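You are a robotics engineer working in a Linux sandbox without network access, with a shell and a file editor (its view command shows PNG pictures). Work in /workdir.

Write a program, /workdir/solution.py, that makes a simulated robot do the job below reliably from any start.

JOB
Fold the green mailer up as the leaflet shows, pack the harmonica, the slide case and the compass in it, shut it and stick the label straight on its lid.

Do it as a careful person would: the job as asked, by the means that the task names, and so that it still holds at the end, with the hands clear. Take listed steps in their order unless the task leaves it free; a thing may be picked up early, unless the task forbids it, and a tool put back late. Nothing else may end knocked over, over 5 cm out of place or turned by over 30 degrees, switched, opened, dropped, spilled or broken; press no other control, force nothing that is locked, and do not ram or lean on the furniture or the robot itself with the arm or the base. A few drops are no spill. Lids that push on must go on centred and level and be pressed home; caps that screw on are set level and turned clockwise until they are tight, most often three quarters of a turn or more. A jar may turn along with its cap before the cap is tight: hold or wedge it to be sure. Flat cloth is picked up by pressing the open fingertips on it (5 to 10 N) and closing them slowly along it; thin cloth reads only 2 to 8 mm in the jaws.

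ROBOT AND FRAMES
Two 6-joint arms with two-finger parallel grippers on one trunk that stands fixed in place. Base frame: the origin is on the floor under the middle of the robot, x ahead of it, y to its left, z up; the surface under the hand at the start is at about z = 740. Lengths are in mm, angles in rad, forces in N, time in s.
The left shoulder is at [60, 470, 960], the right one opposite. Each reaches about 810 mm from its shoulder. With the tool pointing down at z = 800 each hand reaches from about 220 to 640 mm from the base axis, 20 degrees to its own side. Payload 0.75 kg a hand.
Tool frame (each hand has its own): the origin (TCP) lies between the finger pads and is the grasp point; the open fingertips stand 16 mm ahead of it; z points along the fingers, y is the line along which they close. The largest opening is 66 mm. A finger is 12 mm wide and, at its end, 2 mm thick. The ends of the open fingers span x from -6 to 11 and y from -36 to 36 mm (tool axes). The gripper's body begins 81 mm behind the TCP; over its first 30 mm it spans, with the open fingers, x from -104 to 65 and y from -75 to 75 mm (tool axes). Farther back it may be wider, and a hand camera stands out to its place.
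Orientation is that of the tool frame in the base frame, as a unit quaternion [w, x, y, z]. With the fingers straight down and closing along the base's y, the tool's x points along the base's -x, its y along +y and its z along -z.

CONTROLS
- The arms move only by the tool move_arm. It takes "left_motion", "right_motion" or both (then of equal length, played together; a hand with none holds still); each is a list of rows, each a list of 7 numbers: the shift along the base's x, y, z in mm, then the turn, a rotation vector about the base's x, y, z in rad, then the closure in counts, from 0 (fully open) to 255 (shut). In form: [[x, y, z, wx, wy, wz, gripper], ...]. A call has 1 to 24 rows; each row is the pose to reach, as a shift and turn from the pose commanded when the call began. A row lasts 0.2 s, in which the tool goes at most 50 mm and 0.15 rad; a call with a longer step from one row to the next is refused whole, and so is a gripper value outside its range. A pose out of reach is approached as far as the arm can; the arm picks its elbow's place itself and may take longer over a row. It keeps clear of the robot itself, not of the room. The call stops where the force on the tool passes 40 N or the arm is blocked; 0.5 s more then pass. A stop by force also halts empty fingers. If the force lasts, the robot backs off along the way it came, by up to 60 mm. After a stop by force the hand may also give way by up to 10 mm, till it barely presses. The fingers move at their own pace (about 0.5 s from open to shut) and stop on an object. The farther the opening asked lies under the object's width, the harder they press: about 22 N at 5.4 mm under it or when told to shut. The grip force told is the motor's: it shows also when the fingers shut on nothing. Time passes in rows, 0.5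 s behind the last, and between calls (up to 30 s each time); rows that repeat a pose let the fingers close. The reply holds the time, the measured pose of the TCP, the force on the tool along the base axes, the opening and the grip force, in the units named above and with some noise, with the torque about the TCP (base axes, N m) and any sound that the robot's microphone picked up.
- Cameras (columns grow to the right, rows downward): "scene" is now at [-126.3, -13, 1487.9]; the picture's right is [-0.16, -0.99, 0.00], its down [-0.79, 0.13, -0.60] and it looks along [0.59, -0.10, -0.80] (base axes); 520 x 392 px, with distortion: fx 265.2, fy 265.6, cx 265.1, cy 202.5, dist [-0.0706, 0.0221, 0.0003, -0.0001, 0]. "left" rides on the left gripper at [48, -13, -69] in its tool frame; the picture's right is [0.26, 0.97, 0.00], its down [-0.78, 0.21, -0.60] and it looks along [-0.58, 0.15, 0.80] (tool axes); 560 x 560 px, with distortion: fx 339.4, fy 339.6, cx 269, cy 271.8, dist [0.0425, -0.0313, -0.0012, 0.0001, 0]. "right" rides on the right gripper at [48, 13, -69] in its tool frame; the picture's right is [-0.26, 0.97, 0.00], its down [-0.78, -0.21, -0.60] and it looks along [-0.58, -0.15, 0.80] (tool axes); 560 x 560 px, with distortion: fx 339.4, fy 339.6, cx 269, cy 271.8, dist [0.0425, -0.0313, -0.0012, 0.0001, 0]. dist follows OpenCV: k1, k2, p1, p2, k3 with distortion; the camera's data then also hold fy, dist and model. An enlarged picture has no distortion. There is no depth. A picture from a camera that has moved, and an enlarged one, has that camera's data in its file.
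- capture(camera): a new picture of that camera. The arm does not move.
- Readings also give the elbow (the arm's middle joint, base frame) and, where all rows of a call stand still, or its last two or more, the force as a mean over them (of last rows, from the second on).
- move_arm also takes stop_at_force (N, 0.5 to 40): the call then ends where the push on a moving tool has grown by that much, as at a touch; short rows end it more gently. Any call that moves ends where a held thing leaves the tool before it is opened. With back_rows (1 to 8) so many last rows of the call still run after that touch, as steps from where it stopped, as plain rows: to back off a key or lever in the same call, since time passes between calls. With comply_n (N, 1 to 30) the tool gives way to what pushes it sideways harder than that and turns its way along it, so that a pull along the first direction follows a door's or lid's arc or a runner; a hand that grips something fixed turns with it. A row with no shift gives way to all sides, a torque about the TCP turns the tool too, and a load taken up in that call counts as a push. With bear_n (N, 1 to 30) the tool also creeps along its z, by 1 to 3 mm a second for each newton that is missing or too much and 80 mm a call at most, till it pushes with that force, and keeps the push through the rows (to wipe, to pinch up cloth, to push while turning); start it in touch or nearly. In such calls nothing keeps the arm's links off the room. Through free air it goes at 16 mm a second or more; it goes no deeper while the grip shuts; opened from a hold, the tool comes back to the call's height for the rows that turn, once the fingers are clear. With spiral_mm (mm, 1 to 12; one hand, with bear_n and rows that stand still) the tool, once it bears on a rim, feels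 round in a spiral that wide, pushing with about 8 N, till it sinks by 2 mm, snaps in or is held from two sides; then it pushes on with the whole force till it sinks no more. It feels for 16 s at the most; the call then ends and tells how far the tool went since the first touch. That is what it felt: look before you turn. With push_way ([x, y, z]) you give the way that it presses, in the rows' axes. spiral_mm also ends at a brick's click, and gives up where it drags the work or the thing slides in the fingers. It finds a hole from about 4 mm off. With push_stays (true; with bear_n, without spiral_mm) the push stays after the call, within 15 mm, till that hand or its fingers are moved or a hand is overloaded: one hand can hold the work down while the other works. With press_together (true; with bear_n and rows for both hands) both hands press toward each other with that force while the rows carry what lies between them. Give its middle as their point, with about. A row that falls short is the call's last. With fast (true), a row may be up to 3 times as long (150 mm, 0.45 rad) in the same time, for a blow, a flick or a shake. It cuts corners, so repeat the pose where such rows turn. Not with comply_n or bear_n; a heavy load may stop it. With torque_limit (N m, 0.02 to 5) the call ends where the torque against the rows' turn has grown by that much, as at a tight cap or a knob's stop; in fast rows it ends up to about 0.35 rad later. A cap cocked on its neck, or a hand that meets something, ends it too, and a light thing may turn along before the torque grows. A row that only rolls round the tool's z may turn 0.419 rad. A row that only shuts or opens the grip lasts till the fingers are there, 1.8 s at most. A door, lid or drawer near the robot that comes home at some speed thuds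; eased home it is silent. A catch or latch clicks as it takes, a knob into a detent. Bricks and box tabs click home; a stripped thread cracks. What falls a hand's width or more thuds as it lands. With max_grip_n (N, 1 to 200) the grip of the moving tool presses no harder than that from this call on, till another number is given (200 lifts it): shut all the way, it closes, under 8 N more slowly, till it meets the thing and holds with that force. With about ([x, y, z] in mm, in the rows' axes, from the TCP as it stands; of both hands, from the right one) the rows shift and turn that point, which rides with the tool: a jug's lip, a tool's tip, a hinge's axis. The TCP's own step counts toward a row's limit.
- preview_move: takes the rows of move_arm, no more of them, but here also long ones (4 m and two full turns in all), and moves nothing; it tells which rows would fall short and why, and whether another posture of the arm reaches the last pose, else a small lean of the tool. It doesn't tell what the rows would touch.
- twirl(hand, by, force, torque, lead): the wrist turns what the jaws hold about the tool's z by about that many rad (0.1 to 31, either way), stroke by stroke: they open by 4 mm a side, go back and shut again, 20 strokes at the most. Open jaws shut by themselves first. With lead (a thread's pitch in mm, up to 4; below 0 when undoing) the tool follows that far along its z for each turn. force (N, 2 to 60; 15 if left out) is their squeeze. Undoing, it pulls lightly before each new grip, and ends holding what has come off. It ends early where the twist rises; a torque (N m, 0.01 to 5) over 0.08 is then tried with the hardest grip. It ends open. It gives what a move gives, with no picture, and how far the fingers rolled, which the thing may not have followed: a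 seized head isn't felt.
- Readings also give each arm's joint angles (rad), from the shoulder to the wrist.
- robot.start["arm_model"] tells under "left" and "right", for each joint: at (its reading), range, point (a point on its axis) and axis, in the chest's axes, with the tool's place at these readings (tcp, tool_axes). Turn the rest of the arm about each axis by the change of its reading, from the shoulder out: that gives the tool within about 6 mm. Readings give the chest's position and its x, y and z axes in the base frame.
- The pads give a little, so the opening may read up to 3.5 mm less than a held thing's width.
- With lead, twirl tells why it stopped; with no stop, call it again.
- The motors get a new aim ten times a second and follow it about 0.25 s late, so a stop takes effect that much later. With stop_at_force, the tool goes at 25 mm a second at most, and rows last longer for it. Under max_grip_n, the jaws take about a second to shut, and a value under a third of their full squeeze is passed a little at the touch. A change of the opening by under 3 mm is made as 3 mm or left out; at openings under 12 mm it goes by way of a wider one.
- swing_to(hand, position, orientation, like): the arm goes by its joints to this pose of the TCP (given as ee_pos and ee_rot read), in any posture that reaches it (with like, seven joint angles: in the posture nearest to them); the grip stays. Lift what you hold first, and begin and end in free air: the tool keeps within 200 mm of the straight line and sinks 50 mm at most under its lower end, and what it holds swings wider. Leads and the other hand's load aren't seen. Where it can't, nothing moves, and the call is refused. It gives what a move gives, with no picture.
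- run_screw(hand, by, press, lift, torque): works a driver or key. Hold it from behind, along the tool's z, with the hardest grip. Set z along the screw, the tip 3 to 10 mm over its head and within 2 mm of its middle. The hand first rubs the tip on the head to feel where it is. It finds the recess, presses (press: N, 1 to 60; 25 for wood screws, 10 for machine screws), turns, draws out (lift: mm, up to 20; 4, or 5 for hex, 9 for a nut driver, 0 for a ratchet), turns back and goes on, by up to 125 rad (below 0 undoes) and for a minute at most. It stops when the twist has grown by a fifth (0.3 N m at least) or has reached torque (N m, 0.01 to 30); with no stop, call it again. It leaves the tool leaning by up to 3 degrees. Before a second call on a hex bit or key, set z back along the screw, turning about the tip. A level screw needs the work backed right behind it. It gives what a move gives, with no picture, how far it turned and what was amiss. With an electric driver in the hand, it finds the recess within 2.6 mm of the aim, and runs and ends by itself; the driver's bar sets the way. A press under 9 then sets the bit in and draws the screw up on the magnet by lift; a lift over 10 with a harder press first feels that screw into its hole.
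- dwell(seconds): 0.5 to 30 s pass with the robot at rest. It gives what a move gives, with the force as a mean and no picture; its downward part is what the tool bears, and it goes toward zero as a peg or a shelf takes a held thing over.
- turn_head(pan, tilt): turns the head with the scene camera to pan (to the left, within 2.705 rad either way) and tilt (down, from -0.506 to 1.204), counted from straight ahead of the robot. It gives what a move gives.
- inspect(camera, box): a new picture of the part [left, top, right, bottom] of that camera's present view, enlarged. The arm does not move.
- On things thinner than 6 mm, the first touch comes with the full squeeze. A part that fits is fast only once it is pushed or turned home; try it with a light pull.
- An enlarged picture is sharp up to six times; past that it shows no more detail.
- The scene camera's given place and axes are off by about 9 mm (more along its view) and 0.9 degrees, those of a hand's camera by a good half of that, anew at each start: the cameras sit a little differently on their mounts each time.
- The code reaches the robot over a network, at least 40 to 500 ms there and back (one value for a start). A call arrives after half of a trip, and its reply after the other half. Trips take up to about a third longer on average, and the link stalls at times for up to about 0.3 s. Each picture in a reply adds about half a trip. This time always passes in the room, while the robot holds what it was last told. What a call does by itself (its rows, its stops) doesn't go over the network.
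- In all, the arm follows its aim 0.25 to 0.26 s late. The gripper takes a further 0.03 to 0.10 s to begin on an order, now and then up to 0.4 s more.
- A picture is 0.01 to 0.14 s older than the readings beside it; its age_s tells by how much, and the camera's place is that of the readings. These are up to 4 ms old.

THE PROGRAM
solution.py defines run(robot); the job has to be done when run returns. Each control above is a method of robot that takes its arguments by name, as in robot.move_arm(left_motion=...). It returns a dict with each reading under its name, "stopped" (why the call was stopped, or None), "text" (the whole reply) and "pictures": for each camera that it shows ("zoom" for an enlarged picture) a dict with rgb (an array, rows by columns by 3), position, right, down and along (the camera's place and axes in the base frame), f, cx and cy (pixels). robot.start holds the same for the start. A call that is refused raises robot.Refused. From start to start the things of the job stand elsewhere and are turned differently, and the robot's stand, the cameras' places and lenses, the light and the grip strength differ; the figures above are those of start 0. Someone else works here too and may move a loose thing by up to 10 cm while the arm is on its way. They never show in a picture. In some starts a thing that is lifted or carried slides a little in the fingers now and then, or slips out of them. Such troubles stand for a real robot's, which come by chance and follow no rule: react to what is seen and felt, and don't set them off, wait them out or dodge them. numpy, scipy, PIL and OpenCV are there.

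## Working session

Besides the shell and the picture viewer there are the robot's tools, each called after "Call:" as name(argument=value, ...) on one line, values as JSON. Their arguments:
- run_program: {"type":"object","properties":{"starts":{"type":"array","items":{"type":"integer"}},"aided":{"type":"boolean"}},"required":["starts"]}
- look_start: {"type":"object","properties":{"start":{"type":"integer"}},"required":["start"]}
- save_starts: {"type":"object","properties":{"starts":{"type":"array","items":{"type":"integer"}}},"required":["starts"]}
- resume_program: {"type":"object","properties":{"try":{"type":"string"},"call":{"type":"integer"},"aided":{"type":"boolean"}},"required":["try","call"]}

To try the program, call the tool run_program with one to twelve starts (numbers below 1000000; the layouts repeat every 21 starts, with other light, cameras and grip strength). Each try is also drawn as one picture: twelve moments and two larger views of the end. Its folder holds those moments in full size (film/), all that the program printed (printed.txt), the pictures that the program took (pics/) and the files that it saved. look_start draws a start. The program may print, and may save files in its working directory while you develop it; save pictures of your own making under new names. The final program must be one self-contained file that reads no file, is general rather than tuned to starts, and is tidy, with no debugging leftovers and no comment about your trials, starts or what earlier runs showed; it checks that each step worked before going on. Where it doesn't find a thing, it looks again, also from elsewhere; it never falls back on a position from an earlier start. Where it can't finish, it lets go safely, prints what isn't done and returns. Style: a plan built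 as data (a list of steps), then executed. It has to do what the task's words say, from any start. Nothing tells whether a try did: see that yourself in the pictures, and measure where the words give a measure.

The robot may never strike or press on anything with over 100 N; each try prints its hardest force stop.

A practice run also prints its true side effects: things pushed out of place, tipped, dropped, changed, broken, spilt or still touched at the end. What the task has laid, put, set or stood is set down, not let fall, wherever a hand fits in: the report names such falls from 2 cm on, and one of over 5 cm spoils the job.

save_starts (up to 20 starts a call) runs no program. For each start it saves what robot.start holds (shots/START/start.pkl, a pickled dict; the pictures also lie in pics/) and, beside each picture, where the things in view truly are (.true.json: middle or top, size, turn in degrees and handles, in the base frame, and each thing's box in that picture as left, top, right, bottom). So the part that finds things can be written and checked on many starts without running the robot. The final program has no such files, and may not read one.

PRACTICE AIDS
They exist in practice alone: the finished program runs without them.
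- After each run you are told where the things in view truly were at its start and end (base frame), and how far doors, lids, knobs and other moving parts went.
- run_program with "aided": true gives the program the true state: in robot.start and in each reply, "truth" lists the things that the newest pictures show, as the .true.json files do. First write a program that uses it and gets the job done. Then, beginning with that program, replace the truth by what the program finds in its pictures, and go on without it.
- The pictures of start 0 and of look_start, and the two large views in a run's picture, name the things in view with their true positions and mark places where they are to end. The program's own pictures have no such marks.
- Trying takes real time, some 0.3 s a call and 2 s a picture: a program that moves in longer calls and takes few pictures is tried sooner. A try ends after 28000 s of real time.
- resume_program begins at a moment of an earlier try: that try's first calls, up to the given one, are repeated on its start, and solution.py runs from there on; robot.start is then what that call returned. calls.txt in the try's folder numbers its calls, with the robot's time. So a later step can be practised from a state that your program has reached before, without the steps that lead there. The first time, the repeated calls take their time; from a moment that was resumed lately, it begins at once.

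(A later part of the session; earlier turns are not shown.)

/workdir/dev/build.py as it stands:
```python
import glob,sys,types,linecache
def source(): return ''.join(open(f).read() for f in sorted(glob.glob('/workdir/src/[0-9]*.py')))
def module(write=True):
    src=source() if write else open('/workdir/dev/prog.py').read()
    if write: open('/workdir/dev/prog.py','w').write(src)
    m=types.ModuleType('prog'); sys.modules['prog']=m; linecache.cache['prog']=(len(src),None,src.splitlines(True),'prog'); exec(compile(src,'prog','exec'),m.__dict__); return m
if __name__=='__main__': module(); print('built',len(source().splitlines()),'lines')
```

Call:
run_program(starts=[11], aided=true)

```text
start 11: the program crashed; ended at 11 s after 12 calls; force stops 0; side effects: none; picture: runs/094_start11/film.png
truly, at the start (base frame, mm): green mailer middle [356.0, -4.0, 741.0], turned -90.0 degrees; harmonica middle [379.0, -297.0, 757.0], turned 5.0 degrees; green mailer inside top [360.0, -4.0, 743.0], turned -90.0 degrees; slide case middle [365.0, -468.0, 756.0], turned 6.0 degrees; compass middle [402.0, -382.0, 756.0], turned -18.0 degrees; label middle [367.0, 372.0, 815.0], turned -97.0 degrees; green mailer front wall middle [271.0, -4.0, 741.0], turned to 0.0 degrees (shut 90.0, open 0.0); green mailer left front ear middle [272.0, 116.0, 741.0], turned to -0.0 degrees (shut 90.0, open 0.0); green mailer left outer wall middle [357.0, 123.0, 741.0], turned to -0.0 degrees (shut 90.0, open 0.0); green mailer right front ear middle [271.0, -123.0, 741.0], turned to -0.0 degrees (shut 90.0, open 0.0); green mailer back wall middle [442.0, -5.0, 741.0], turned to -0.0 degrees (shut 90.0, open 0.0); green mailer right outer wall middle [355.0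, -132.0, 741.0], turned to -0.0 degrees (shut 90.0, open 0.0); green mailer left wall top middle [357.0, 156.0, 741.0], turned to 0.0 degrees (shut 90.0, open 0.0); green mailer left back ear middle [441.0, 115.0, 741.0], turned to 0.0 degrees (shut 90.0, open 0.0); green mailer right wall top middle [355.0, -164.0, 741.0], turned to 0.0 degrees (shut 90.0, open 0.0); green mailer left inner wall middle [357.0, 187.0, 741.0], turned to 0.0 degrees (shut 90.0, open 0.0)
truly, at the end (base frame, mm): green mailer middle [356.0, -4.0, 741.0], turned -90.0 degrees; harmonica middle [379.0, -297.0, 757.0], turned 5.0 degrees; green mailer inside top [360.0, -4.0, 743.0], turned -90.0 degrees; slide case middle [365.0, -468.0, 756.0], turned 6.0 degrees; compass middle [402.0, -382.0, 756.0], turned -18.0 degrees; label middle [367.0, 372.0, 815.0], turned -97.0 degrees; green mailer front wall middle [271.0, -4.0, 741.0], turned to 0.0 degrees (shut 90.0, open 0.0); green mailer left front ear middle [272.0, 116.0, 741.0], turned to -0.0 degrees (shut 90.0, open 0.0); green mailer left outer wall middle [357.0, 123.0, 741.0], turned to -0.0 degrees (shut 90.0, open 0.0); green mailer right front ear middle [271.0, -123.0, 741.0], turned to -0.0 degrees (shut 90.0, open 0.0); green mailer back wall middle [442.0, -5.0, 741.0], turned to -0.0 degrees (shut 90.0, open 0.0); green mailer right outer wall middle [355.0, -132.0, 741.0], turned to -0.0 degrees (shut 90.0, open 0.0); green mailer left wall top middle [357.0, 156.0, 741.0], turned to 0.0 degrees (shut 90.0, open 0.0); green mailer left back ear middle [441.0, 115.0, 741.0], turned to 0.0 degrees (shut 90.0, open 0.0); green mailer right wall top middle [355.0, -164.0, 741.0], turned to 0.0 degrees (shut 90.0, open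 0.0); green mailer left inner wall middle [357.0, 187.0, 741.0], turned to 0.0 degrees (shut 90.0, open 0.0)
truly, parts that move: green mailer front wall turns from 90 (shut) to 0 (open) degrees: 0 at the start, 0 to 0 on the way, 0 at the end; green mailer left front ear turns from 90 (shut) to 0 (open) degrees: -0 at the start, -0 to -0 on the way, -0 at the end; green mailer left outer wall turns from 90 (shut) to 0 (open) degrees: -0 at the start, -0 to -0 on the way, -0 at the end; green mailer right front ear turns from 90 (shut) to 0 (open) degrees: -0 at the start, -0 to -0 on the way, -0 at the end; green mailer back wall turns from 90 (shut) to 0 (open) degrees: -0 at the start, -0 to -0 on the way, -0 at the end; green mailer right outer wall turns from 90 (shut) to 0 (open) degrees: -0 at the start, -0 to -0 on the way, -0 at the end; green mailer left wall top turns from 90 (shut) to 0 (open) degrees: 0 at the start, 0 to 0 on the way, 0 at the end; green mailer left back ear turns from 90 (shut) to 0 (open) degrees: 0 at the start, 0 to 0 on the way, 0 at the end
Trouble while trying to lock the right side wall: the mailer is not to be made out
Trouble while letting go: the mailer is not to be made out
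Traceback (most recent call last):
  File "solution.py", line 3, in run
    def run(robot): main(robot,resume=('093_start11',265),first=7,tries=1)
                    ~~~~^^^^^^^^^^^^^^^^^^^^^^^^^^^^^^^^^^^^^^^^^^^^^^^^^^
  File "/workdir/dev/harness.py", line 86, in main
    line=[l for l in open('trace.txt') if ' LOOK ' in l][-1].split('LOOK')[1].strip()
         ~~~~~~~~~~~~~~~~~~~~~~~~~~~~~~~~~~~~~~~~~~~~~~~^^^^
IndexError: list index out of range
```

```bash
cd /workdir; cat solution.py; wc -l src/*.py; python3 dev/build.py; cat dev/harness.py
```

```text
import sys; sys.path.insert(0,'/workdir/dev')
from harness import *
def run(robot): main(robot,resume=('093_start11',265),first=7,tries=1)
   91 src/00_head.py
  102 src/10_mailer.py
  357 src/20_arms.py
  153 src/30_vision.py
   94 src/35_calibration.py
  139 src/40_things.py
  137 src/50_job.py
   54 src/55_survey.py
  124 src/60_handling.py
  203 src/65_walls.py
  134 src/70_sides.py
   94 src/75_packing.py
   72 src/80_lid.py
  100 src/85_label.py
   64 src/90_plan.py
 1918 total
built 1918 lines
"""logging proxy, truth comparison and snapshots round the program in src/"""
import sys,pickle,re,copy,traceback,time; sys.path.insert(0,'/workdir/dev')
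import numpy as np, build
P=build.module(write=False)
np.set_printoptions(precision=1,suppress=True,linewidth=200)
NAMES={'front wall':'front','back wall':'back','lid':'lid','tuck flap':'flap'}
for h in ('left','right'):
    NAMES.update({h+' front ear':h+' front ear',h+' back ear':h+' back ear',h+' outer wall':h+' outer',h+' lid wing':h+' wing',h+' wall top':h+' rim',h+' inner wall':h+' inner'})
def ab(k): return {'front':'F','back':'B','lid':'L','flap':'T'}.get(k) or (k[0]+'t' if k.endswith('rim') else ''.join(w[0] for w in k.split()))
class Proxy:
    def __init__(s,robot,n=0):
        s.r=robot; s.start=robot.start; s.Refused=robot.Refused; s.n=n; s.log=[]; s.T={}; s.job=None; s.last=dict(robot.start); s.out=open('trace.txt','w'); s.pics=0; s.truth(robot.start)
    def truth(s,r):
        for t in r.get('truth') or []: s.T[t['name'].replace('green mailer ','')]={**t,'n':s.n}
    def trace(s,*a): print(s.n,*a,file=s.out,flush=True)
    def __getattr__(s,name):
        def call(**kw):
            fr=[f for f in traceback.extract_stack() if f.filename=='prog' or f.filename.endswith('solution.py')]
            where='>'.join('%s:%d'%(f.name,f.lineno) for f in fr if f.name not in('run','send','play','move','together','push','set_order','swing','go','travel','call','<module>','attempt','carry_out'))
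            r=getattr(s.r,name)(**kw); s.n+=1; s.truth(r); s.last.update(r); J=s.job
            e=dict(n=s.n,name=name,where=where,time=r.get('time'),text=r['text'],T=copy.deepcopy(s.T) if r.get('truth') else None,pictures={k:{a:b for a,b in v.items() if a!='rgb'} for k,v in r.get('pictures',{}).items()},kw={k:v for k,v in kw.items() if 'motion' not in k})
            if J is not None:
                e.update(state=dict(J.state),scene_error=J.scene_error,errors={k:a.errors for k,a in J.rig.arms.items()},joints={k:np.delete(s.last[h+'_joint angles'],2) for k,h in P.HAND.items()},things=dict((k,tuple(v)) for k,v in J.things.items()),leaflet=J.leaflet[:,0].min(initial=999),shift=getattr(J,'shift',None))
            s.log.append(e)
            extra=' | '.join(l for l in r['text'].split('\n') if l.startswith(('stopped','heard')) or 'out of reach' in l).replace('; the commanded pose is now the measured one','')
            if name in('move_arm','dwell') and J is not None:
                t=''
                for k,h in P.HAND.items():
                    if name=='dwell' or h+'_motion' in kw:
                        a=copy.copy(J.rig.arms[k]); a.read(r); Rb=P.frame(J.pose)[0]; tip=a.true_aim().tip
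                        t+=' |%s %s e%s f%s w%.0f/%.0f'%(h[0],P.to_local(J.pose,tip).round().astype(int),(Rb.T@(tip-a.aim.tip)).round(1),(Rb.T@r[h+'_ft_force']).round().astype(int),r[h+'_width'],r[h+'_grasp_force'])
                s.trace('%.0f'%r['time'],where,t,extra)
            elif name!='swing_to' or extra: s.trace(name,where,extra)
            if extra and 'left the tool' not in extra and 'click' not in extra: print(s.n,where,extra[:150])
            return r
        return call
    def true_state(s):
        o={NAMES[k]:t['now'] for k,t in s.T.items() if k in NAMES and t['n']==s.n and 'now' in t}
        t=s.T.get('green mailer')
        if t: o.update(x=t['centre'][0],y=t['centre'][1],yaw=t['yaw'],tilt=t['tilt'])
        return o
    def compare(s,state):
        o=s.true_state(); sh=getattr(s.job,'shift',np.zeros(3))
        t='%.0f,%.0f,%.1f'%tuple(state[k] for k in P.POSE)
        if 'x' not in o: return t+' '+' '.join('%s=%.0f'%(ab(k),state[k]) for k in P.FOLDS if abs(state[k])>3)
        t+=' d%s%s '%((np.array([state[k]-o[k] for k in P.POSE])-sh),' TILT%d'%o['tilt'] if o['tilt'] else '')
        for k in P.FOLDS:
            w='%d+%d'%(o.get(k[:-4]+'rim',-1),o.get(k[:-4]+'inner',-1)) if 'roll' in k else '%d'%o[k] if k in o else '?'
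            if abs(state[k])>3 or w not in('?','0','-1','1','0+0','-1+-1','2','-2'): t+='%s=%.0f/%s '%(ab(k),state[k],w)
        return t
def start(robot,resume=None):
    """returns the job; resume=(run folder, call)"""
    px=Proxy(robot,resume[1] if resume else 0)
    if resume:
        job=P.Job.__new__(P.Job); job.__dict__.update(pickle.load(open('/workdir/runs/%s/snap_%d.pkl'%resume,'rb'))); job.robot=job.rig.robot=px; job.__dict__.setdefault('taken_from',None); job.__dict__.setdefault('covered',P.NO_POINTS)
        for h in P.HAND.values():
            if h+'_width' not in px.last: px.last.update(job.last)
    else: job=P.Job(px)
    px.job=job; return job
def snap(job,tag=''):
    px=job.robot; job.robot=job.rig.robot=None; job.last={k:v for k,v in px.last.items() if k not in('pictures','arm_model')}
    pickle.dump(dict(job.__dict__),open('snap_%d.pkl'%px.n,'wb')); job.robot=job.rig.robot=px; px.trace('SNAP',tag)
def finish(job): pickle.dump(job.robot.log,open('log.pkl','wb'))
_look=P.Job.look
def look(job,*a,**k):
    _look(job,*a,**k); job.robot.trace('LOOK',job.robot.compare(job.state))
P.Job.look=look
def peek(job,tag=''):
    job.zoom(P.card_points(job.pose,job.state),70); o=job.robot.true_state()
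    t=' '.join('%s=%d'%(ab(k) if k not in('x','y','yaw','tilt') else k,v) for k,v in o.items() if abs(v)>=2); job.robot.trace('PEEK',tag,t); return t
P.peek=peek
def true_pose(job):
    import blank
    T={k:v for k,v in job.robot.T.items() if v['n']==job.robot.n}; T['green mailer']=job.robot.T['green mailer']; p=blank.truepose(T); return np.array([p[0],p[1],np.degrees(p[2])])
def main(robot,resume=None,first=0,last=99,tries=None,before=None):
    job=start(robot,resume); px=job.robot
    if tries: P.TRIES=tries
    try:
        if before: before(job)
        for i,step in enumerate(P.PLAN):
            if not first<=i<=last: continue
            snap(job,'%d %s'%(i,step.aim)); n=px.n; ok=P.carry_out(job,step)
            if i==0 and ok:
                job.look()
                if px.T: job.shift=np.array([job.state[k] for k in P.POSE])-true_pose(job)
            line=[l for l in open('trace.txt') if ' LOOK ' in l][-1].split('LOOK')[1].strip()
            px.trace('END',i,step.aim,ok,line)
            if not ok: print('FAILED',i,step.aim,'@%d'%n,line); break
        else: print('ok to',min(last,len(P.PLAN)-1),'@%d'%px.n,line)
        snap(job,'end')
    finally: finish(job)
```

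```bash
cd /workdir; cat src/00_head.py src/10_mailer.py src/20_arms.py
```

```text
"""Fold the green mailer, pack it, shut it and label it.

The job is the list PLAN at the end of this file. Lengths are in mm, forces in N; angles are in
degrees, except joint angles and the yaw of a pose (rad). A pose is (x, y, yaw) on the table.
The mailer's frame has its origin under the middle of its floor, x to the right, y towards the
lid and z up. Hand targets are poses of the fingertips.
"""
import re
from collections import namedtuple
from itertools import product

import cv2
import numpy as np
from scipy.ndimage import map_coordinates
from scipy.optimize import least_squares
from scipy.sparse.csgraph import dijkstra
from scipy.spatial import cKDTree
from scipy.spatial.transform import Rotation

TABLE = 740.0
UP = np.array([0, 0, 1.0])
NO_POINTS = np.zeros((0, 3))
LEFT, RIGHT = -1, 1
HAND = {LEFT: "left", RIGHT: "right"}


class Failed(Exception):
    """A step did not have its effect."""


def demand(condition, complaint):
    if not condition:
        raise Failed(complaint)


# ---------------------------------------------------------------- rotations and frames

def unit(v):
    return np.asarray(v, float) / np.linalg.norm(v)


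def spin(vector):
    """The rotation matrix of a rotation vector."""
    return cv2.Rodrigues(np.array(vector, float))[0]


def turn_between(start, end):
    return Rotation.from_matrix(end @ start.T).as_rotvec()


def rot_x(degrees):
    return spin([np.radians(degrees), 0, 0])


def rot_y(degrees):
    return spin([0, np.radians(degrees), 0])


def rot_z(degrees):
    return spin([0, 0, np.radians(degrees)])


def cos_sin(degrees):
    return np.cos(np.radians(degrees)), np.sin(np.radians(degrees))


def tool_axes(fingers, jaws):
    """The orientation whose fingers point one way and close along another."""
    z = unit(fingers)
    y = unit(np.asarray(jaws, float) - z * np.dot(jaws, z))
    return np.c_[np.cross(y, z), y, z]


def frame(pose):
    return spin([0, 0, pose[2]]), np.array([pose[0], pose[1], TABLE])


def to_world(pose, points):
    rot, origin = frame(pose)
    return np.asarray(points, float) @ rot.T + origin


def to_local(pose, points):
    rot, origin = frame(pose)
    return (np.asarray(points, float) - origin) @ rot


def lattice(xs, ys, zs):
    return np.stack(np.meshgrid(xs, ys, zs, indexing="ij"), -1).reshape(-1, 3).astype(float)


# ---------------------------------------------------------------- the mailer as a hinged model

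CARD = 2.8
Panel = namedtuple("Panel", "parent hinge outward outline")


def part(side, name):
    return HAND[side] + " " + name


def make_panels():
    def square(x0, x1, y0, y1):
        return [(x0, y0), (x1, y0), (x1, y1), (x0, y1)]

    flap = [(83, 224.5), (83, 254), (81, 263.5), (76, 271), (68.5, 276), (59, 278)]
    ear = [(95, 60.5), (148, 61), (148, 97.8), (122.5, 111.8), (95, 113.8)]
    wing = [(87, 118), (96, 118.5), (105, 123.5), (126, 147.5), (137, 164), (137, 201.5), (87, 219)]
    panels = {
        "floor": Panel(None, None, None, square(-98, 98, -56.5, 56.5)),
        "front": Panel("floor", (0, -56.5), (0, -1), square(-96, 96, -115.3, -56.5)),
        "back": Panel("floor", (0, 56.5), (0, 1), square(-96, 96, 56.5, 115)),
        "lid": Panel("back", (0, 115), (0, 1), square(-88, 88, 115, 224.5)),
        "flap": Panel("lid", (0, 224.5), (0, 1), flap + [(-x, y) for x, y in flap[::-1]]),
    }
    for s in HAND:
        for name, parent, hinge, outline in (
                ("front ear", "front", 95, [(x, -y) for x, y in ear]),
                ("back ear", "back", 95, ear),
                ("outer", "floor", 98.2, square(98.2, 156.2, -58, 58)),
                ("rim", part(s, "outer"), 156.2, square(156.2, 163, -54, 54)),
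                ("inner", part(s, "rim"), 163, [(163, -54), (220.5, -51), (220.5, 51), (163, 54)]),
                ("wing", "lid", 87, wing)):
            panels[part(s, name)] = Panel(parent, (s * hinge, 0), (s, 0), [(s * x, y) for x, y in outline])
    return {name: p._replace(outline=np.array(p.outline, float)) for name, p in panels.items()}


PANELS = make_panels()
FOLDS = [name.replace("inner", "roll") for name in PANELS if not name.endswith(("floor", "rim"))]


def borders(outline):
    """The corners, next corners and outward normals of a convex outline."""
    ends = np.roll(outline, -1, 0)
    normals = (ends - outline)[:, ::-1] * [1, -1] / np.linalg.norm(ends - outline, axis=1)[:, None]
    return outline, ends, normals * np.sign((outline[0] - outline.mean(0)) @ normals[0])


def within(outline, points):
    corners, _, normals = borders(outline)
    return (points[:, :2] @ normals.T - (corners * normals).sum(1)).max(1) < 0


def cut_edges(outline):
    """Short pieces (start, end, outward normal) of an outline where no other panel joins it."""
    pieces = []
    for a, b, normal in zip(*borders(outline)):
        stops = np.linspace(a, b, int(np.linalg.norm(b - a) / 8) + 2)
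        pieces += [(p, q, normal) for p, q in zip(stops, stops[1:])]
    pieces = np.array(pieces)
    beyond = (pieces[:, 0] + pieces[:, 1]) / 2 + 1.5 * pieces[:, 2]
    return pieces[~np.any([within(p.outline, beyond) for p in PANELS.values()], 0)]


def at_height(points, z):
    return np.concatenate([points, np.full(points.shape[:-1] + (1,), z)], -1)


def fill(outline):
    low, high = outline.min(0) + .5, outline.max(0) - .5
    points = lattice(*[np.linspace(a, b, int((b - a) / 11) + 2) for a, b in zip(low, high)], [CARD / 2])
    return np.vstack([points[within(outline, points)], at_height(outline, CARD / 2)])


CUTS = {name: cut_edges(p.outline) for name, p in PANELS.items()}
FILLS = {name: fill(p.outline) for name, p in PANELS.items()}


def fold_frames(folds):
    """Each panel's (rotation, shift) in the mailer's frame. A side's 'roll' is its rim's and
    its inner wall's folds together."""
    frames = {"floor": (np.eye(3), np.zeros(3))}
    for name, panel in list(PANELS.items())[1:]:
        rolled = name.endswith(("rim", "inner"))
        angle = folds.get(name.split()[0] + " roll", 0) / 2 if rolled else folds.get(name, 0)
        rot = spin(np.radians(angle) * np.array([panel.outward[1], -panel.outward[0], 0]))
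        hinge = np.array([*panel.hinge, CARD / 2])
        outer_rot, shift = frames[panel.parent]
        frames[name] = outer_rot @ rot, outer_rot @ (hinge - rot @ hinge) + shift
    return frames


def on_panel(folds, name, x, y, off=0):
    """Where the point (x, y) of the flat blank lies, off its middle plane towards the inside."""
    rot, shift = fold_frames(folds)[name]
    return rot @ [x, y, CARD / 2 + off] + shift


def card_points(pose, folds):
    return to_world(pose, np.vstack([FILLS[name] @ rot.T + shift
                                     for name, (rot, shift) in fold_frames(folds).items()]))


# ---------------------------------------------------------------- the arms

TIP = np.array([2.5, 0, 16.0])
LINKS = np.array([[0, 0, 0], [59.55, 0, 300], [0, 0, 200], [0, 0, 100], [0, 0, 104.7], [0, 0, 95]])
JOINT_ENDS = np.array([[-3.05, -1.815, .035, -3.05, -1.83, -3.05], [3.05, 1.222, 3.1, 3.05, 2.199, 3.05]])
JOINT_STIFFNESS = np.array([100, 265, 227, 60, 210, 60.0])
DOWN = np.diag([-1.0, 1, -1])
OPEN = 66
Order = namedtuple("Order", "tcp axes width")


class Aim(namedtuple("Aim", "tip axes width force", defaults=(None, (0, 0, 0)))):
    """A pose of the fingertips, the opening (None keeps it) and the force to push with."""

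    def shifted(self, by):
        return self._replace(tip=np.add(self.tip, by))

    def backed(self, by):
        return self.shifted(-by * self.axes[:, 2])

    def opened(self, width):
        return self._replace(width=width)

    def pushing(self, force):
        return self._replace(force=np.multiply(force, 1.0))

    def mirrored(self, side):
        flip = np.array([side, 1, 1])
        return Aim(flip * self.tip, flip[:, None] * self.axes * [1, side, 1], self.width, flip * self.force)

    def based(self, pose, side):
        """In the base frame, an aim that is written for the right hand in the frame of this pose.
        The left hand works in its mirror image."""
        rot, aim = frame(pose)[0], self.mirrored(side)
        return Aim(to_world(pose, aim.tip), rot @ aim.axes, aim.width, rot @ aim.force)

    def seen_from(self, pose, side):
        rot = frame(pose)[0]
        return Aim(to_local(pose, self.tip), rot.T @ self.axes, self.width, rot.T @ self.force).mirrored(side)


def shoulder(side):
    return np.array([60, -470 * side, 960.0])


def forward(side, joints):
    """TCP, tool axes, and each joint's point and axis. The joints may be a stack of postures."""
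    rot, point, pivots, axes = np.eye(3), shoulder(side) + 0 * joints[..., :3], [], []
    for k, link in enumerate(LINKS):
        axis = np.array([0, 0, side] if k in (0, 3, 5) else [0, 1, 0])
        rot = rot @ Rotation.from_rotvec(joints[..., k, None] * axis).as_matrix()
        pivots.append(point)
        axes.append(rot @ axis)
        point = point + rot @ link
    return point, rot, np.stack(pivots, -2), np.stack(axes, -2)


def postures(side, aim):
    """The joints that reach an aim, with the wrist bent down and with it bent up."""
    wrist = aim.tip - aim.axes @ (TIP + [0, 0, 200]) - shoulder(side)
    upper, fore = np.hypot(59.55, 300), 300
    bend = (wrist @ wrist - upper ** 2 - fore ** 2) / (2 * upper * fore)
    if bend > 1:
        raise Failed("a place is out of reach")
    bend, crank, swivel = np.arccos(bend), np.arctan2(59.55, 300), np.arctan2(wrist[1], wrist[0])
    lift = (np.arctan2(np.hypot(*wrist[:2]), wrist[2])
            - np.arctan2(fore * np.sin(bend), upper + fore * np.cos(bend)))
    forearm = spin([0, 0, swivel]) @ spin([0, lift + bend, 0])
    a, b, c = Rotation.from_matrix(forearm.T @ aim.axes).as_euler("ZYZ")
    return [np.array([swivel, lift - crank, bend + crank, *angles]) * [side, 1, 1, side, 1, side]
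            for angles in ((a, b, c), (a - np.copysign(np.pi, a), -b, c - np.copysign(np.pi, c)))]


def freedom(side, aims, bent_up=False):
    """How many degrees the joints keep from their ends and from a straight wrist along these aims."""
    try:
        joints = np.unwrap([postures(side, aim)[bent_up] for aim in aims], axis=0)
    except Failed:
        return -90
    return np.degrees(min((joints - JOINT_ENDS[0]).min(), (JOINT_ENDS[1] - joints).min(),
                          abs(joints[:, 4]).min(), joints[:, 2].min() - .45))


def joint_lag(side, joints, heading):
    """How far weight and friction leave the joints off their command when they head that way."""
    _, axes, pivots, joint_axes = forward(side, joints)
    centres = np.vstack([.3 * pivots[1] + .7 * pivots[2], (pivots[2:5] + pivots[3:]) / 2,
                         pivots[5] + axes @ [-12, 0, -5]])
    weights = np.outer([.79, .32, .41, .115, .85], -9.81e-3 * UP)
    upper, fore = (joint_axes[k] @ np.cross(centres[k - 1:] - pivots[k], weights[k - 1:]).sum(0) for k in (1, 2))
    sag = np.array([0, .07 + .145 * upper, .1 * fore, 0, .05, 0])
    friction = np.array([.13, .145 * upper - .09, .55, .15, .25, .2])
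    return np.radians(sag - friction * heading)


def tip_slopes(side, joints):
    """How the fingertips shift with each joint, a row each."""
    tcp, axes, pivots, joint_axes = forward(side, joints)
    return np.cross(joint_axes, tcp + axes @ TIP - pivots)


class Arm:
    """One arm: its readings, the errors in them, and what it was last told."""

    def __init__(self, side, reading):
        self.side = side
        self.errors = np.zeros(12)  # six joint offsets, then the turn and the shift of the camera's mount
        self.read(reading)
        self.rest()

    @property
    def offsets(self):
        return self.errors[:6]

    def read(self, reading):
        name = HAND[self.side]
        self.joints = np.delete(reading[name + "_joint angles"], 2)
        self.tcp, self.width = np.array(reading[name + "_ee_pos"]), reading[name + "_width"]
        self.squeeze = reading[name + "_grasp_force"]

    def true_aim(self):
        tcp, axes = forward(self.side, self.joints + self.offsets)[:2]
        return Aim(self.tcp + tcp - forward(self.side, self.joints)[0] + axes @ TIP, axes, self.width)

    def rest(self):
        self.aim = self.true_aim()
        self.planned, self.heading, self.trim = self.joints, np.zeros(6), np.zeros(6)
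        self.order = self.command(self.width)

    def command(self, width):
        joints = self.planned - joint_lag(self.side, self.planned, self.heading) + self.trim
        return Order(*forward(self.side, joints)[:2], width)

    def head_for(self, aim):
        """The command under which the soft joints bring the fingertips to the aim and push there."""
        joints = min(postures(self.side, aim), key=lambda q: abs(q - self.planned).sum()) - self.offsets
        joints += tip_slopes(self.side, joints) @ aim.force / 1000 / JOINT_STIFFNESS
        self.heading = np.clip(self.heading + (joints - self.planned) / np.radians(.08), -1, 1)
        self.aim, self.planned, self.trim = aim, joints, .9 * self.trim
        return self.command(aim.width)

    def correct(self, error):
        """The command that takes this error out of the fingertips' place."""
        slopes = tip_slopes(self.side, self.joints)[:3]
        for k, change in enumerate(-np.linalg.solve(slopes @ slopes.T + 400 * np.eye(3), slopes @ error)):
            if abs(change) * np.linalg.norm(slopes[k]) < .4:
                continue
            goes_on = self.heading[k] * np.sign(change) > .9
            self.trim[k] = change + (self.trim[k] if goes_on else self.joints[k] - self.planned[k])
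            self.heading[k] = np.sign(change)
        return self.command(self.aim.width)


def between(start, end, share):
    """The aim or command part of the way from one to another."""
    return type(start)(*[spin(share * turn_between(a, b)) @ a if np.ndim(a) == 2 else a + share * np.subtract(b, a)
                         for a, b in zip(start, end)])


def in_rows(start, ends, step, turn):
    """Rows that lead all hands through the ends, in steps of at most that length, turn and 3 N."""
    rows = []
    for end in ends:
        sizes = [np.linalg.norm(turn_between(start[s].axes, e.axes)) / turn for s, e in end.items()]
        sizes += [np.linalg.norm(np.subtract(a, b)) / most for s in end
                  for a, b, most in zip(start[s][::3], end[s][::3], (step, 3))]
        count = max(1, int(np.ceil(max(sizes) - 1e-6)))
        rows += [{s: between(start[s], end[s], (k + 1) / count) for s in end} for k in range(count)]
        start = end
    return rows


class Rig:
    """Both arms, moved by aims in the base frame."""

    def __init__(self, robot):
        self.robot = robot
        self.arms = {side: Arm(side, robot.start) for side in HAND}
        self.hold_still()

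    def read(self, reply):
        for arm in self.arms.values():
            arm.read(reply)
        return reply

    def wait(self, seconds):
        self.read(self.robot.dwell(seconds=seconds))

    def set_order(self, arm):
        x, y, z, w = Rotation.from_matrix(arm.order.axes).as_quat()
        return self.read(self.robot.swing_to(hand=HAND[arm.side], position=arm.order.tcp.tolist(),
                                             orientation=np.array([w, x, y, z]).tolist(),
                                             like=np.insert(arm.planned, 2, 0).tolist()))

    def hold_still(self):
        """Command both hands to where they stand, which gives rows a known origin again."""
        for arm in self.arms.values():
            width = arm.order.width
            arm.rest()
            arm.aim, arm.order = arm.aim.opened(width), arm.order._replace(width=width)
            try:
                self.set_order(arm)
            except self.robot.Refused:
                arm.order = Order(*forward(arm.side, arm.joints)[:2], width)

    def swing(self, side, joints):
        """Go by the joints, through free air, to these true joint angles; by rows where that is refused."""
        arm = self.arms[side]
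        arm.planned, arm.trim = joints - arm.offsets, np.zeros(6)
        arm.heading = np.sign(arm.planned - arm.joints)
        tcp, axes = forward(side, joints)[:2]
        before = arm.order
        arm.aim, arm.order = Aim(tcp + axes @ TIP, axes, before.width), arm.command(before.width)
        try:
            stopped = self.set_order(arm)["stopped"]
        except self.robot.Refused:
            goal, arm.order, stopped = arm.order, before, None
            self.play([{side: goal}])
        if stopped:
            self.hold_still()
            raise Failed(stopped)

    def send(self, rows, options):
        motions = {HAND[side] + "_motion": [
            [*(row[side].tcp - arm.order.tcp).tolist(), *turn_between(arm.order.axes, row[side].axes).tolist(),
             int(round(255 * (1 - np.clip(row[side].width / OPEN, 0, 1))))] for row in rows]
            for side, arm in self.arms.items() if side in rows[0]}
        reply = self.read(self.robot.move_arm(**motions, **options))
        for side, order in rows[-1].items():
            self.arms[side].order = order
        return reply

    def play(self, rows, **options):
        """Send rows of commands and return the replies' text. Card that slides off a finger stops
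        a call; the rows then go on."""
        said, stops = "", 0
        while rows:
            orders = {side: arm.order for side, arm in self.arms.items()}
            rows = in_rows(orders, rows, 46, .125)
            far = [k for k, row in enumerate(rows)
                   if any(np.linalg.norm(turn_between(orders[s].axes, row[s].axes)) > 1.3 for s in row)]
            count = min(24, len(rows), *far)
            reply = self.send(rows[:count], options)
            said += reply["text"]
            short = re.search(r"short by ([\d.]+) mm", reply["text"])
            if reply["stopped"] or short:
                plans = {side: dict(vars(arm)) for side, arm in self.arms.items()}
                self.hold_still()
                stops += 1
                harmless = "left the tool" in reply["stopped"] if reply["stopped"] else float(short[1]) < 5
                if stops > 6 or not harmless:
                    raise Failed(reply["stopped"] or "a place is out of reach")
                for side, arm in self.arms.items():
                    vars(arm).update({key: plans[side][key] for key in ("aim", "planned", "heading", "trim")})
                if reply["stopped"]:
                    count = int(re.search(r"row (\d+)", reply["stopped"])[1]) - 1
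                rows = [{**orders, **row} for row in rows]
            rows = rows[count:]
        return said

    def move(self, ways, step=25, turn=.11, hold=0, **options):
        """Lead hands along equally long lists of aims, at step mm and turn rad a row at most."""
        start = {side: self.arms[side].aim for side in ways}
        ends, last = [], start
        for aims in zip(*ways.values()):
            last = {s: a.opened(last[s].width if a.width is None else a.width) for s, a in zip(ways, aims)}
            ends.append(last)
        rows = in_rows(start, ends + ends[-1:] * hold, step, turn)
        orders = [{s: self.arms[s].head_for(aim) for s, aim in row.items()} for row in rows]
        return self.play(orders, **options)

    def settle(self, side):
        """Bring the fingertips close to their aim in free air."""
        arm = self.arms[side]
        for _ in range(3):
            error = arm.true_aim().tip - arm.aim.tip
            if np.linalg.norm(error) < 1.8:
                break
            self.play([{side: arm.correct(.7 * error)}])


# ---------------------------------------------------------------- ways through free air

HAND_BALLS = np.array([(0, y, -93, 21) for y in range(-60, 61, 20)] + [(0, 0, z, 38) for z in range(-225, -120, 25)]
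                      + [(-108, 0, -117, 29), (-85, 0, -117, 29), (-50, 0, -122, 20), (49, 0, -78, 25)])
FINGER_BALLS = np.array([(2.5, 1, 11, 7), (2, 4, -2, 11), (1, 9, -20, 18), (0, 15, -45, 25), (0, 17, -68, 24)])
ROOMY = 25


def hand_balls(width):
    """Balls (x, y, z, radius) in the tool frame that cover a hand."""
    finger = FINGER_BALLS + [0, width / 2, 0, 0]
    return np.vstack([HAND_BALLS, finger, finger * [1, -1, 1, 1]])


def arm_balls(side, joints, width, load=()):
    """Centres and radii of balls that cover an arm and its load in a stack of postures."""
    tcp, axes, pivots, _ = forward(side, joints)
    balls = np.vstack([hand_balls(width), *load])
    shares = np.linspace(0, .85, 7)[:, None]
    forearm = pivots[:, None, 2] * (1 - shares) + pivots[:, None, 4] * shares
    return (np.hstack([tcp[:, None] + balls[:, :3] @ axes.transpose(0, 2, 1), forearm]),
            np.r_[balls[:, 3], np.full(len(shares), 40)])


def free_room(tree, points):
    """How far points are from the obstacles in the tree and from the robot's trunk."""
    return np.minimum(tree.query(points, distance_upper_bound=80)[0],
                      np.maximum(points[..., 0] - 168, points[..., 2] - 873))


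class Router:
    """Finds joint postures that lead one arm clear of the table, the things, the trunk and the other arm."""

    def __init__(self, rig, side, obstacles, load=()):
        self.side, self.arm, self.load = side, rig.arms[side], load
        other = rig.arms[-side]
        centres, self.other_radii = arm_balls(-side, (other.joints + other.offsets)[None], other.width)
        self.other, self.tree = centres[0], cKDTree(obstacles)

    def room(self, joints):
        centres, radii = arm_balls(self.side, joints, self.arm.width, self.load)
        gaps = [free_room(self.tree, centres), centres[..., 2] - TABLE,
                (np.linalg.norm(centres[:, :, None] - self.other, axis=-1) - self.other_radii).min(-1)]
        return (np.min(gaps, 0) - radii).min(1)

    def leg_cost(self, start, end):
        length = np.linalg.norm((end - start) * [1, 1, 1, .4, .5, .3])
        room = self.room(np.linspace(start, end, int(length / .03) + 2))
        return .1 + length + (np.maximum(0, ROOMY - room) ** 2).sum() / 400 + 30 * (room.min() < 0)

    def stops_near(self, joints):
        tcp, axes = forward(self.side, joints)[:2]
        aim, out = Aim(tcp + axes @ TIP, axes), np.array([0, -self.side, 0])
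        for by in (70 * UP, 150 * UP, -80 * axes[:, 2], 60 * UP + 120 * out, 140 * UP + 200 * out):
            if freedom(self.side, [aim.shifted(by)], bool(joints[4] < 0)) > 2:
                yield postures(self.side, aim.shifted(by))[bool(joints[4] < 0)]

    def route(self, goal):
        start = self.arm.joints + self.arm.offsets
        if self.room(np.linspace(start, goal, 40)).min() > ROOMY:
            return [start, goal]
        stops = [start, goal, *self.stops_near(start), *self.stops_near(goal), postures(self.side, home(self.side))[0]]
        costs = np.zeros((len(stops), len(stops)))
        for i, j in zip(*np.triu_indices(len(stops), 1)):
            costs[i, j] = self.leg_cost(stops[i], stops[j])
        before = dijkstra(costs, directed=False, indices=1, return_predecessors=True)[1]
        way = [0]
        while way[-1] != 1:
            way.append(before[way[-1]])
        return [stops[k] for k in way]


def home(side):
    return Aim(np.array([280, -430.0 * side, 1000]), DOWN)
```

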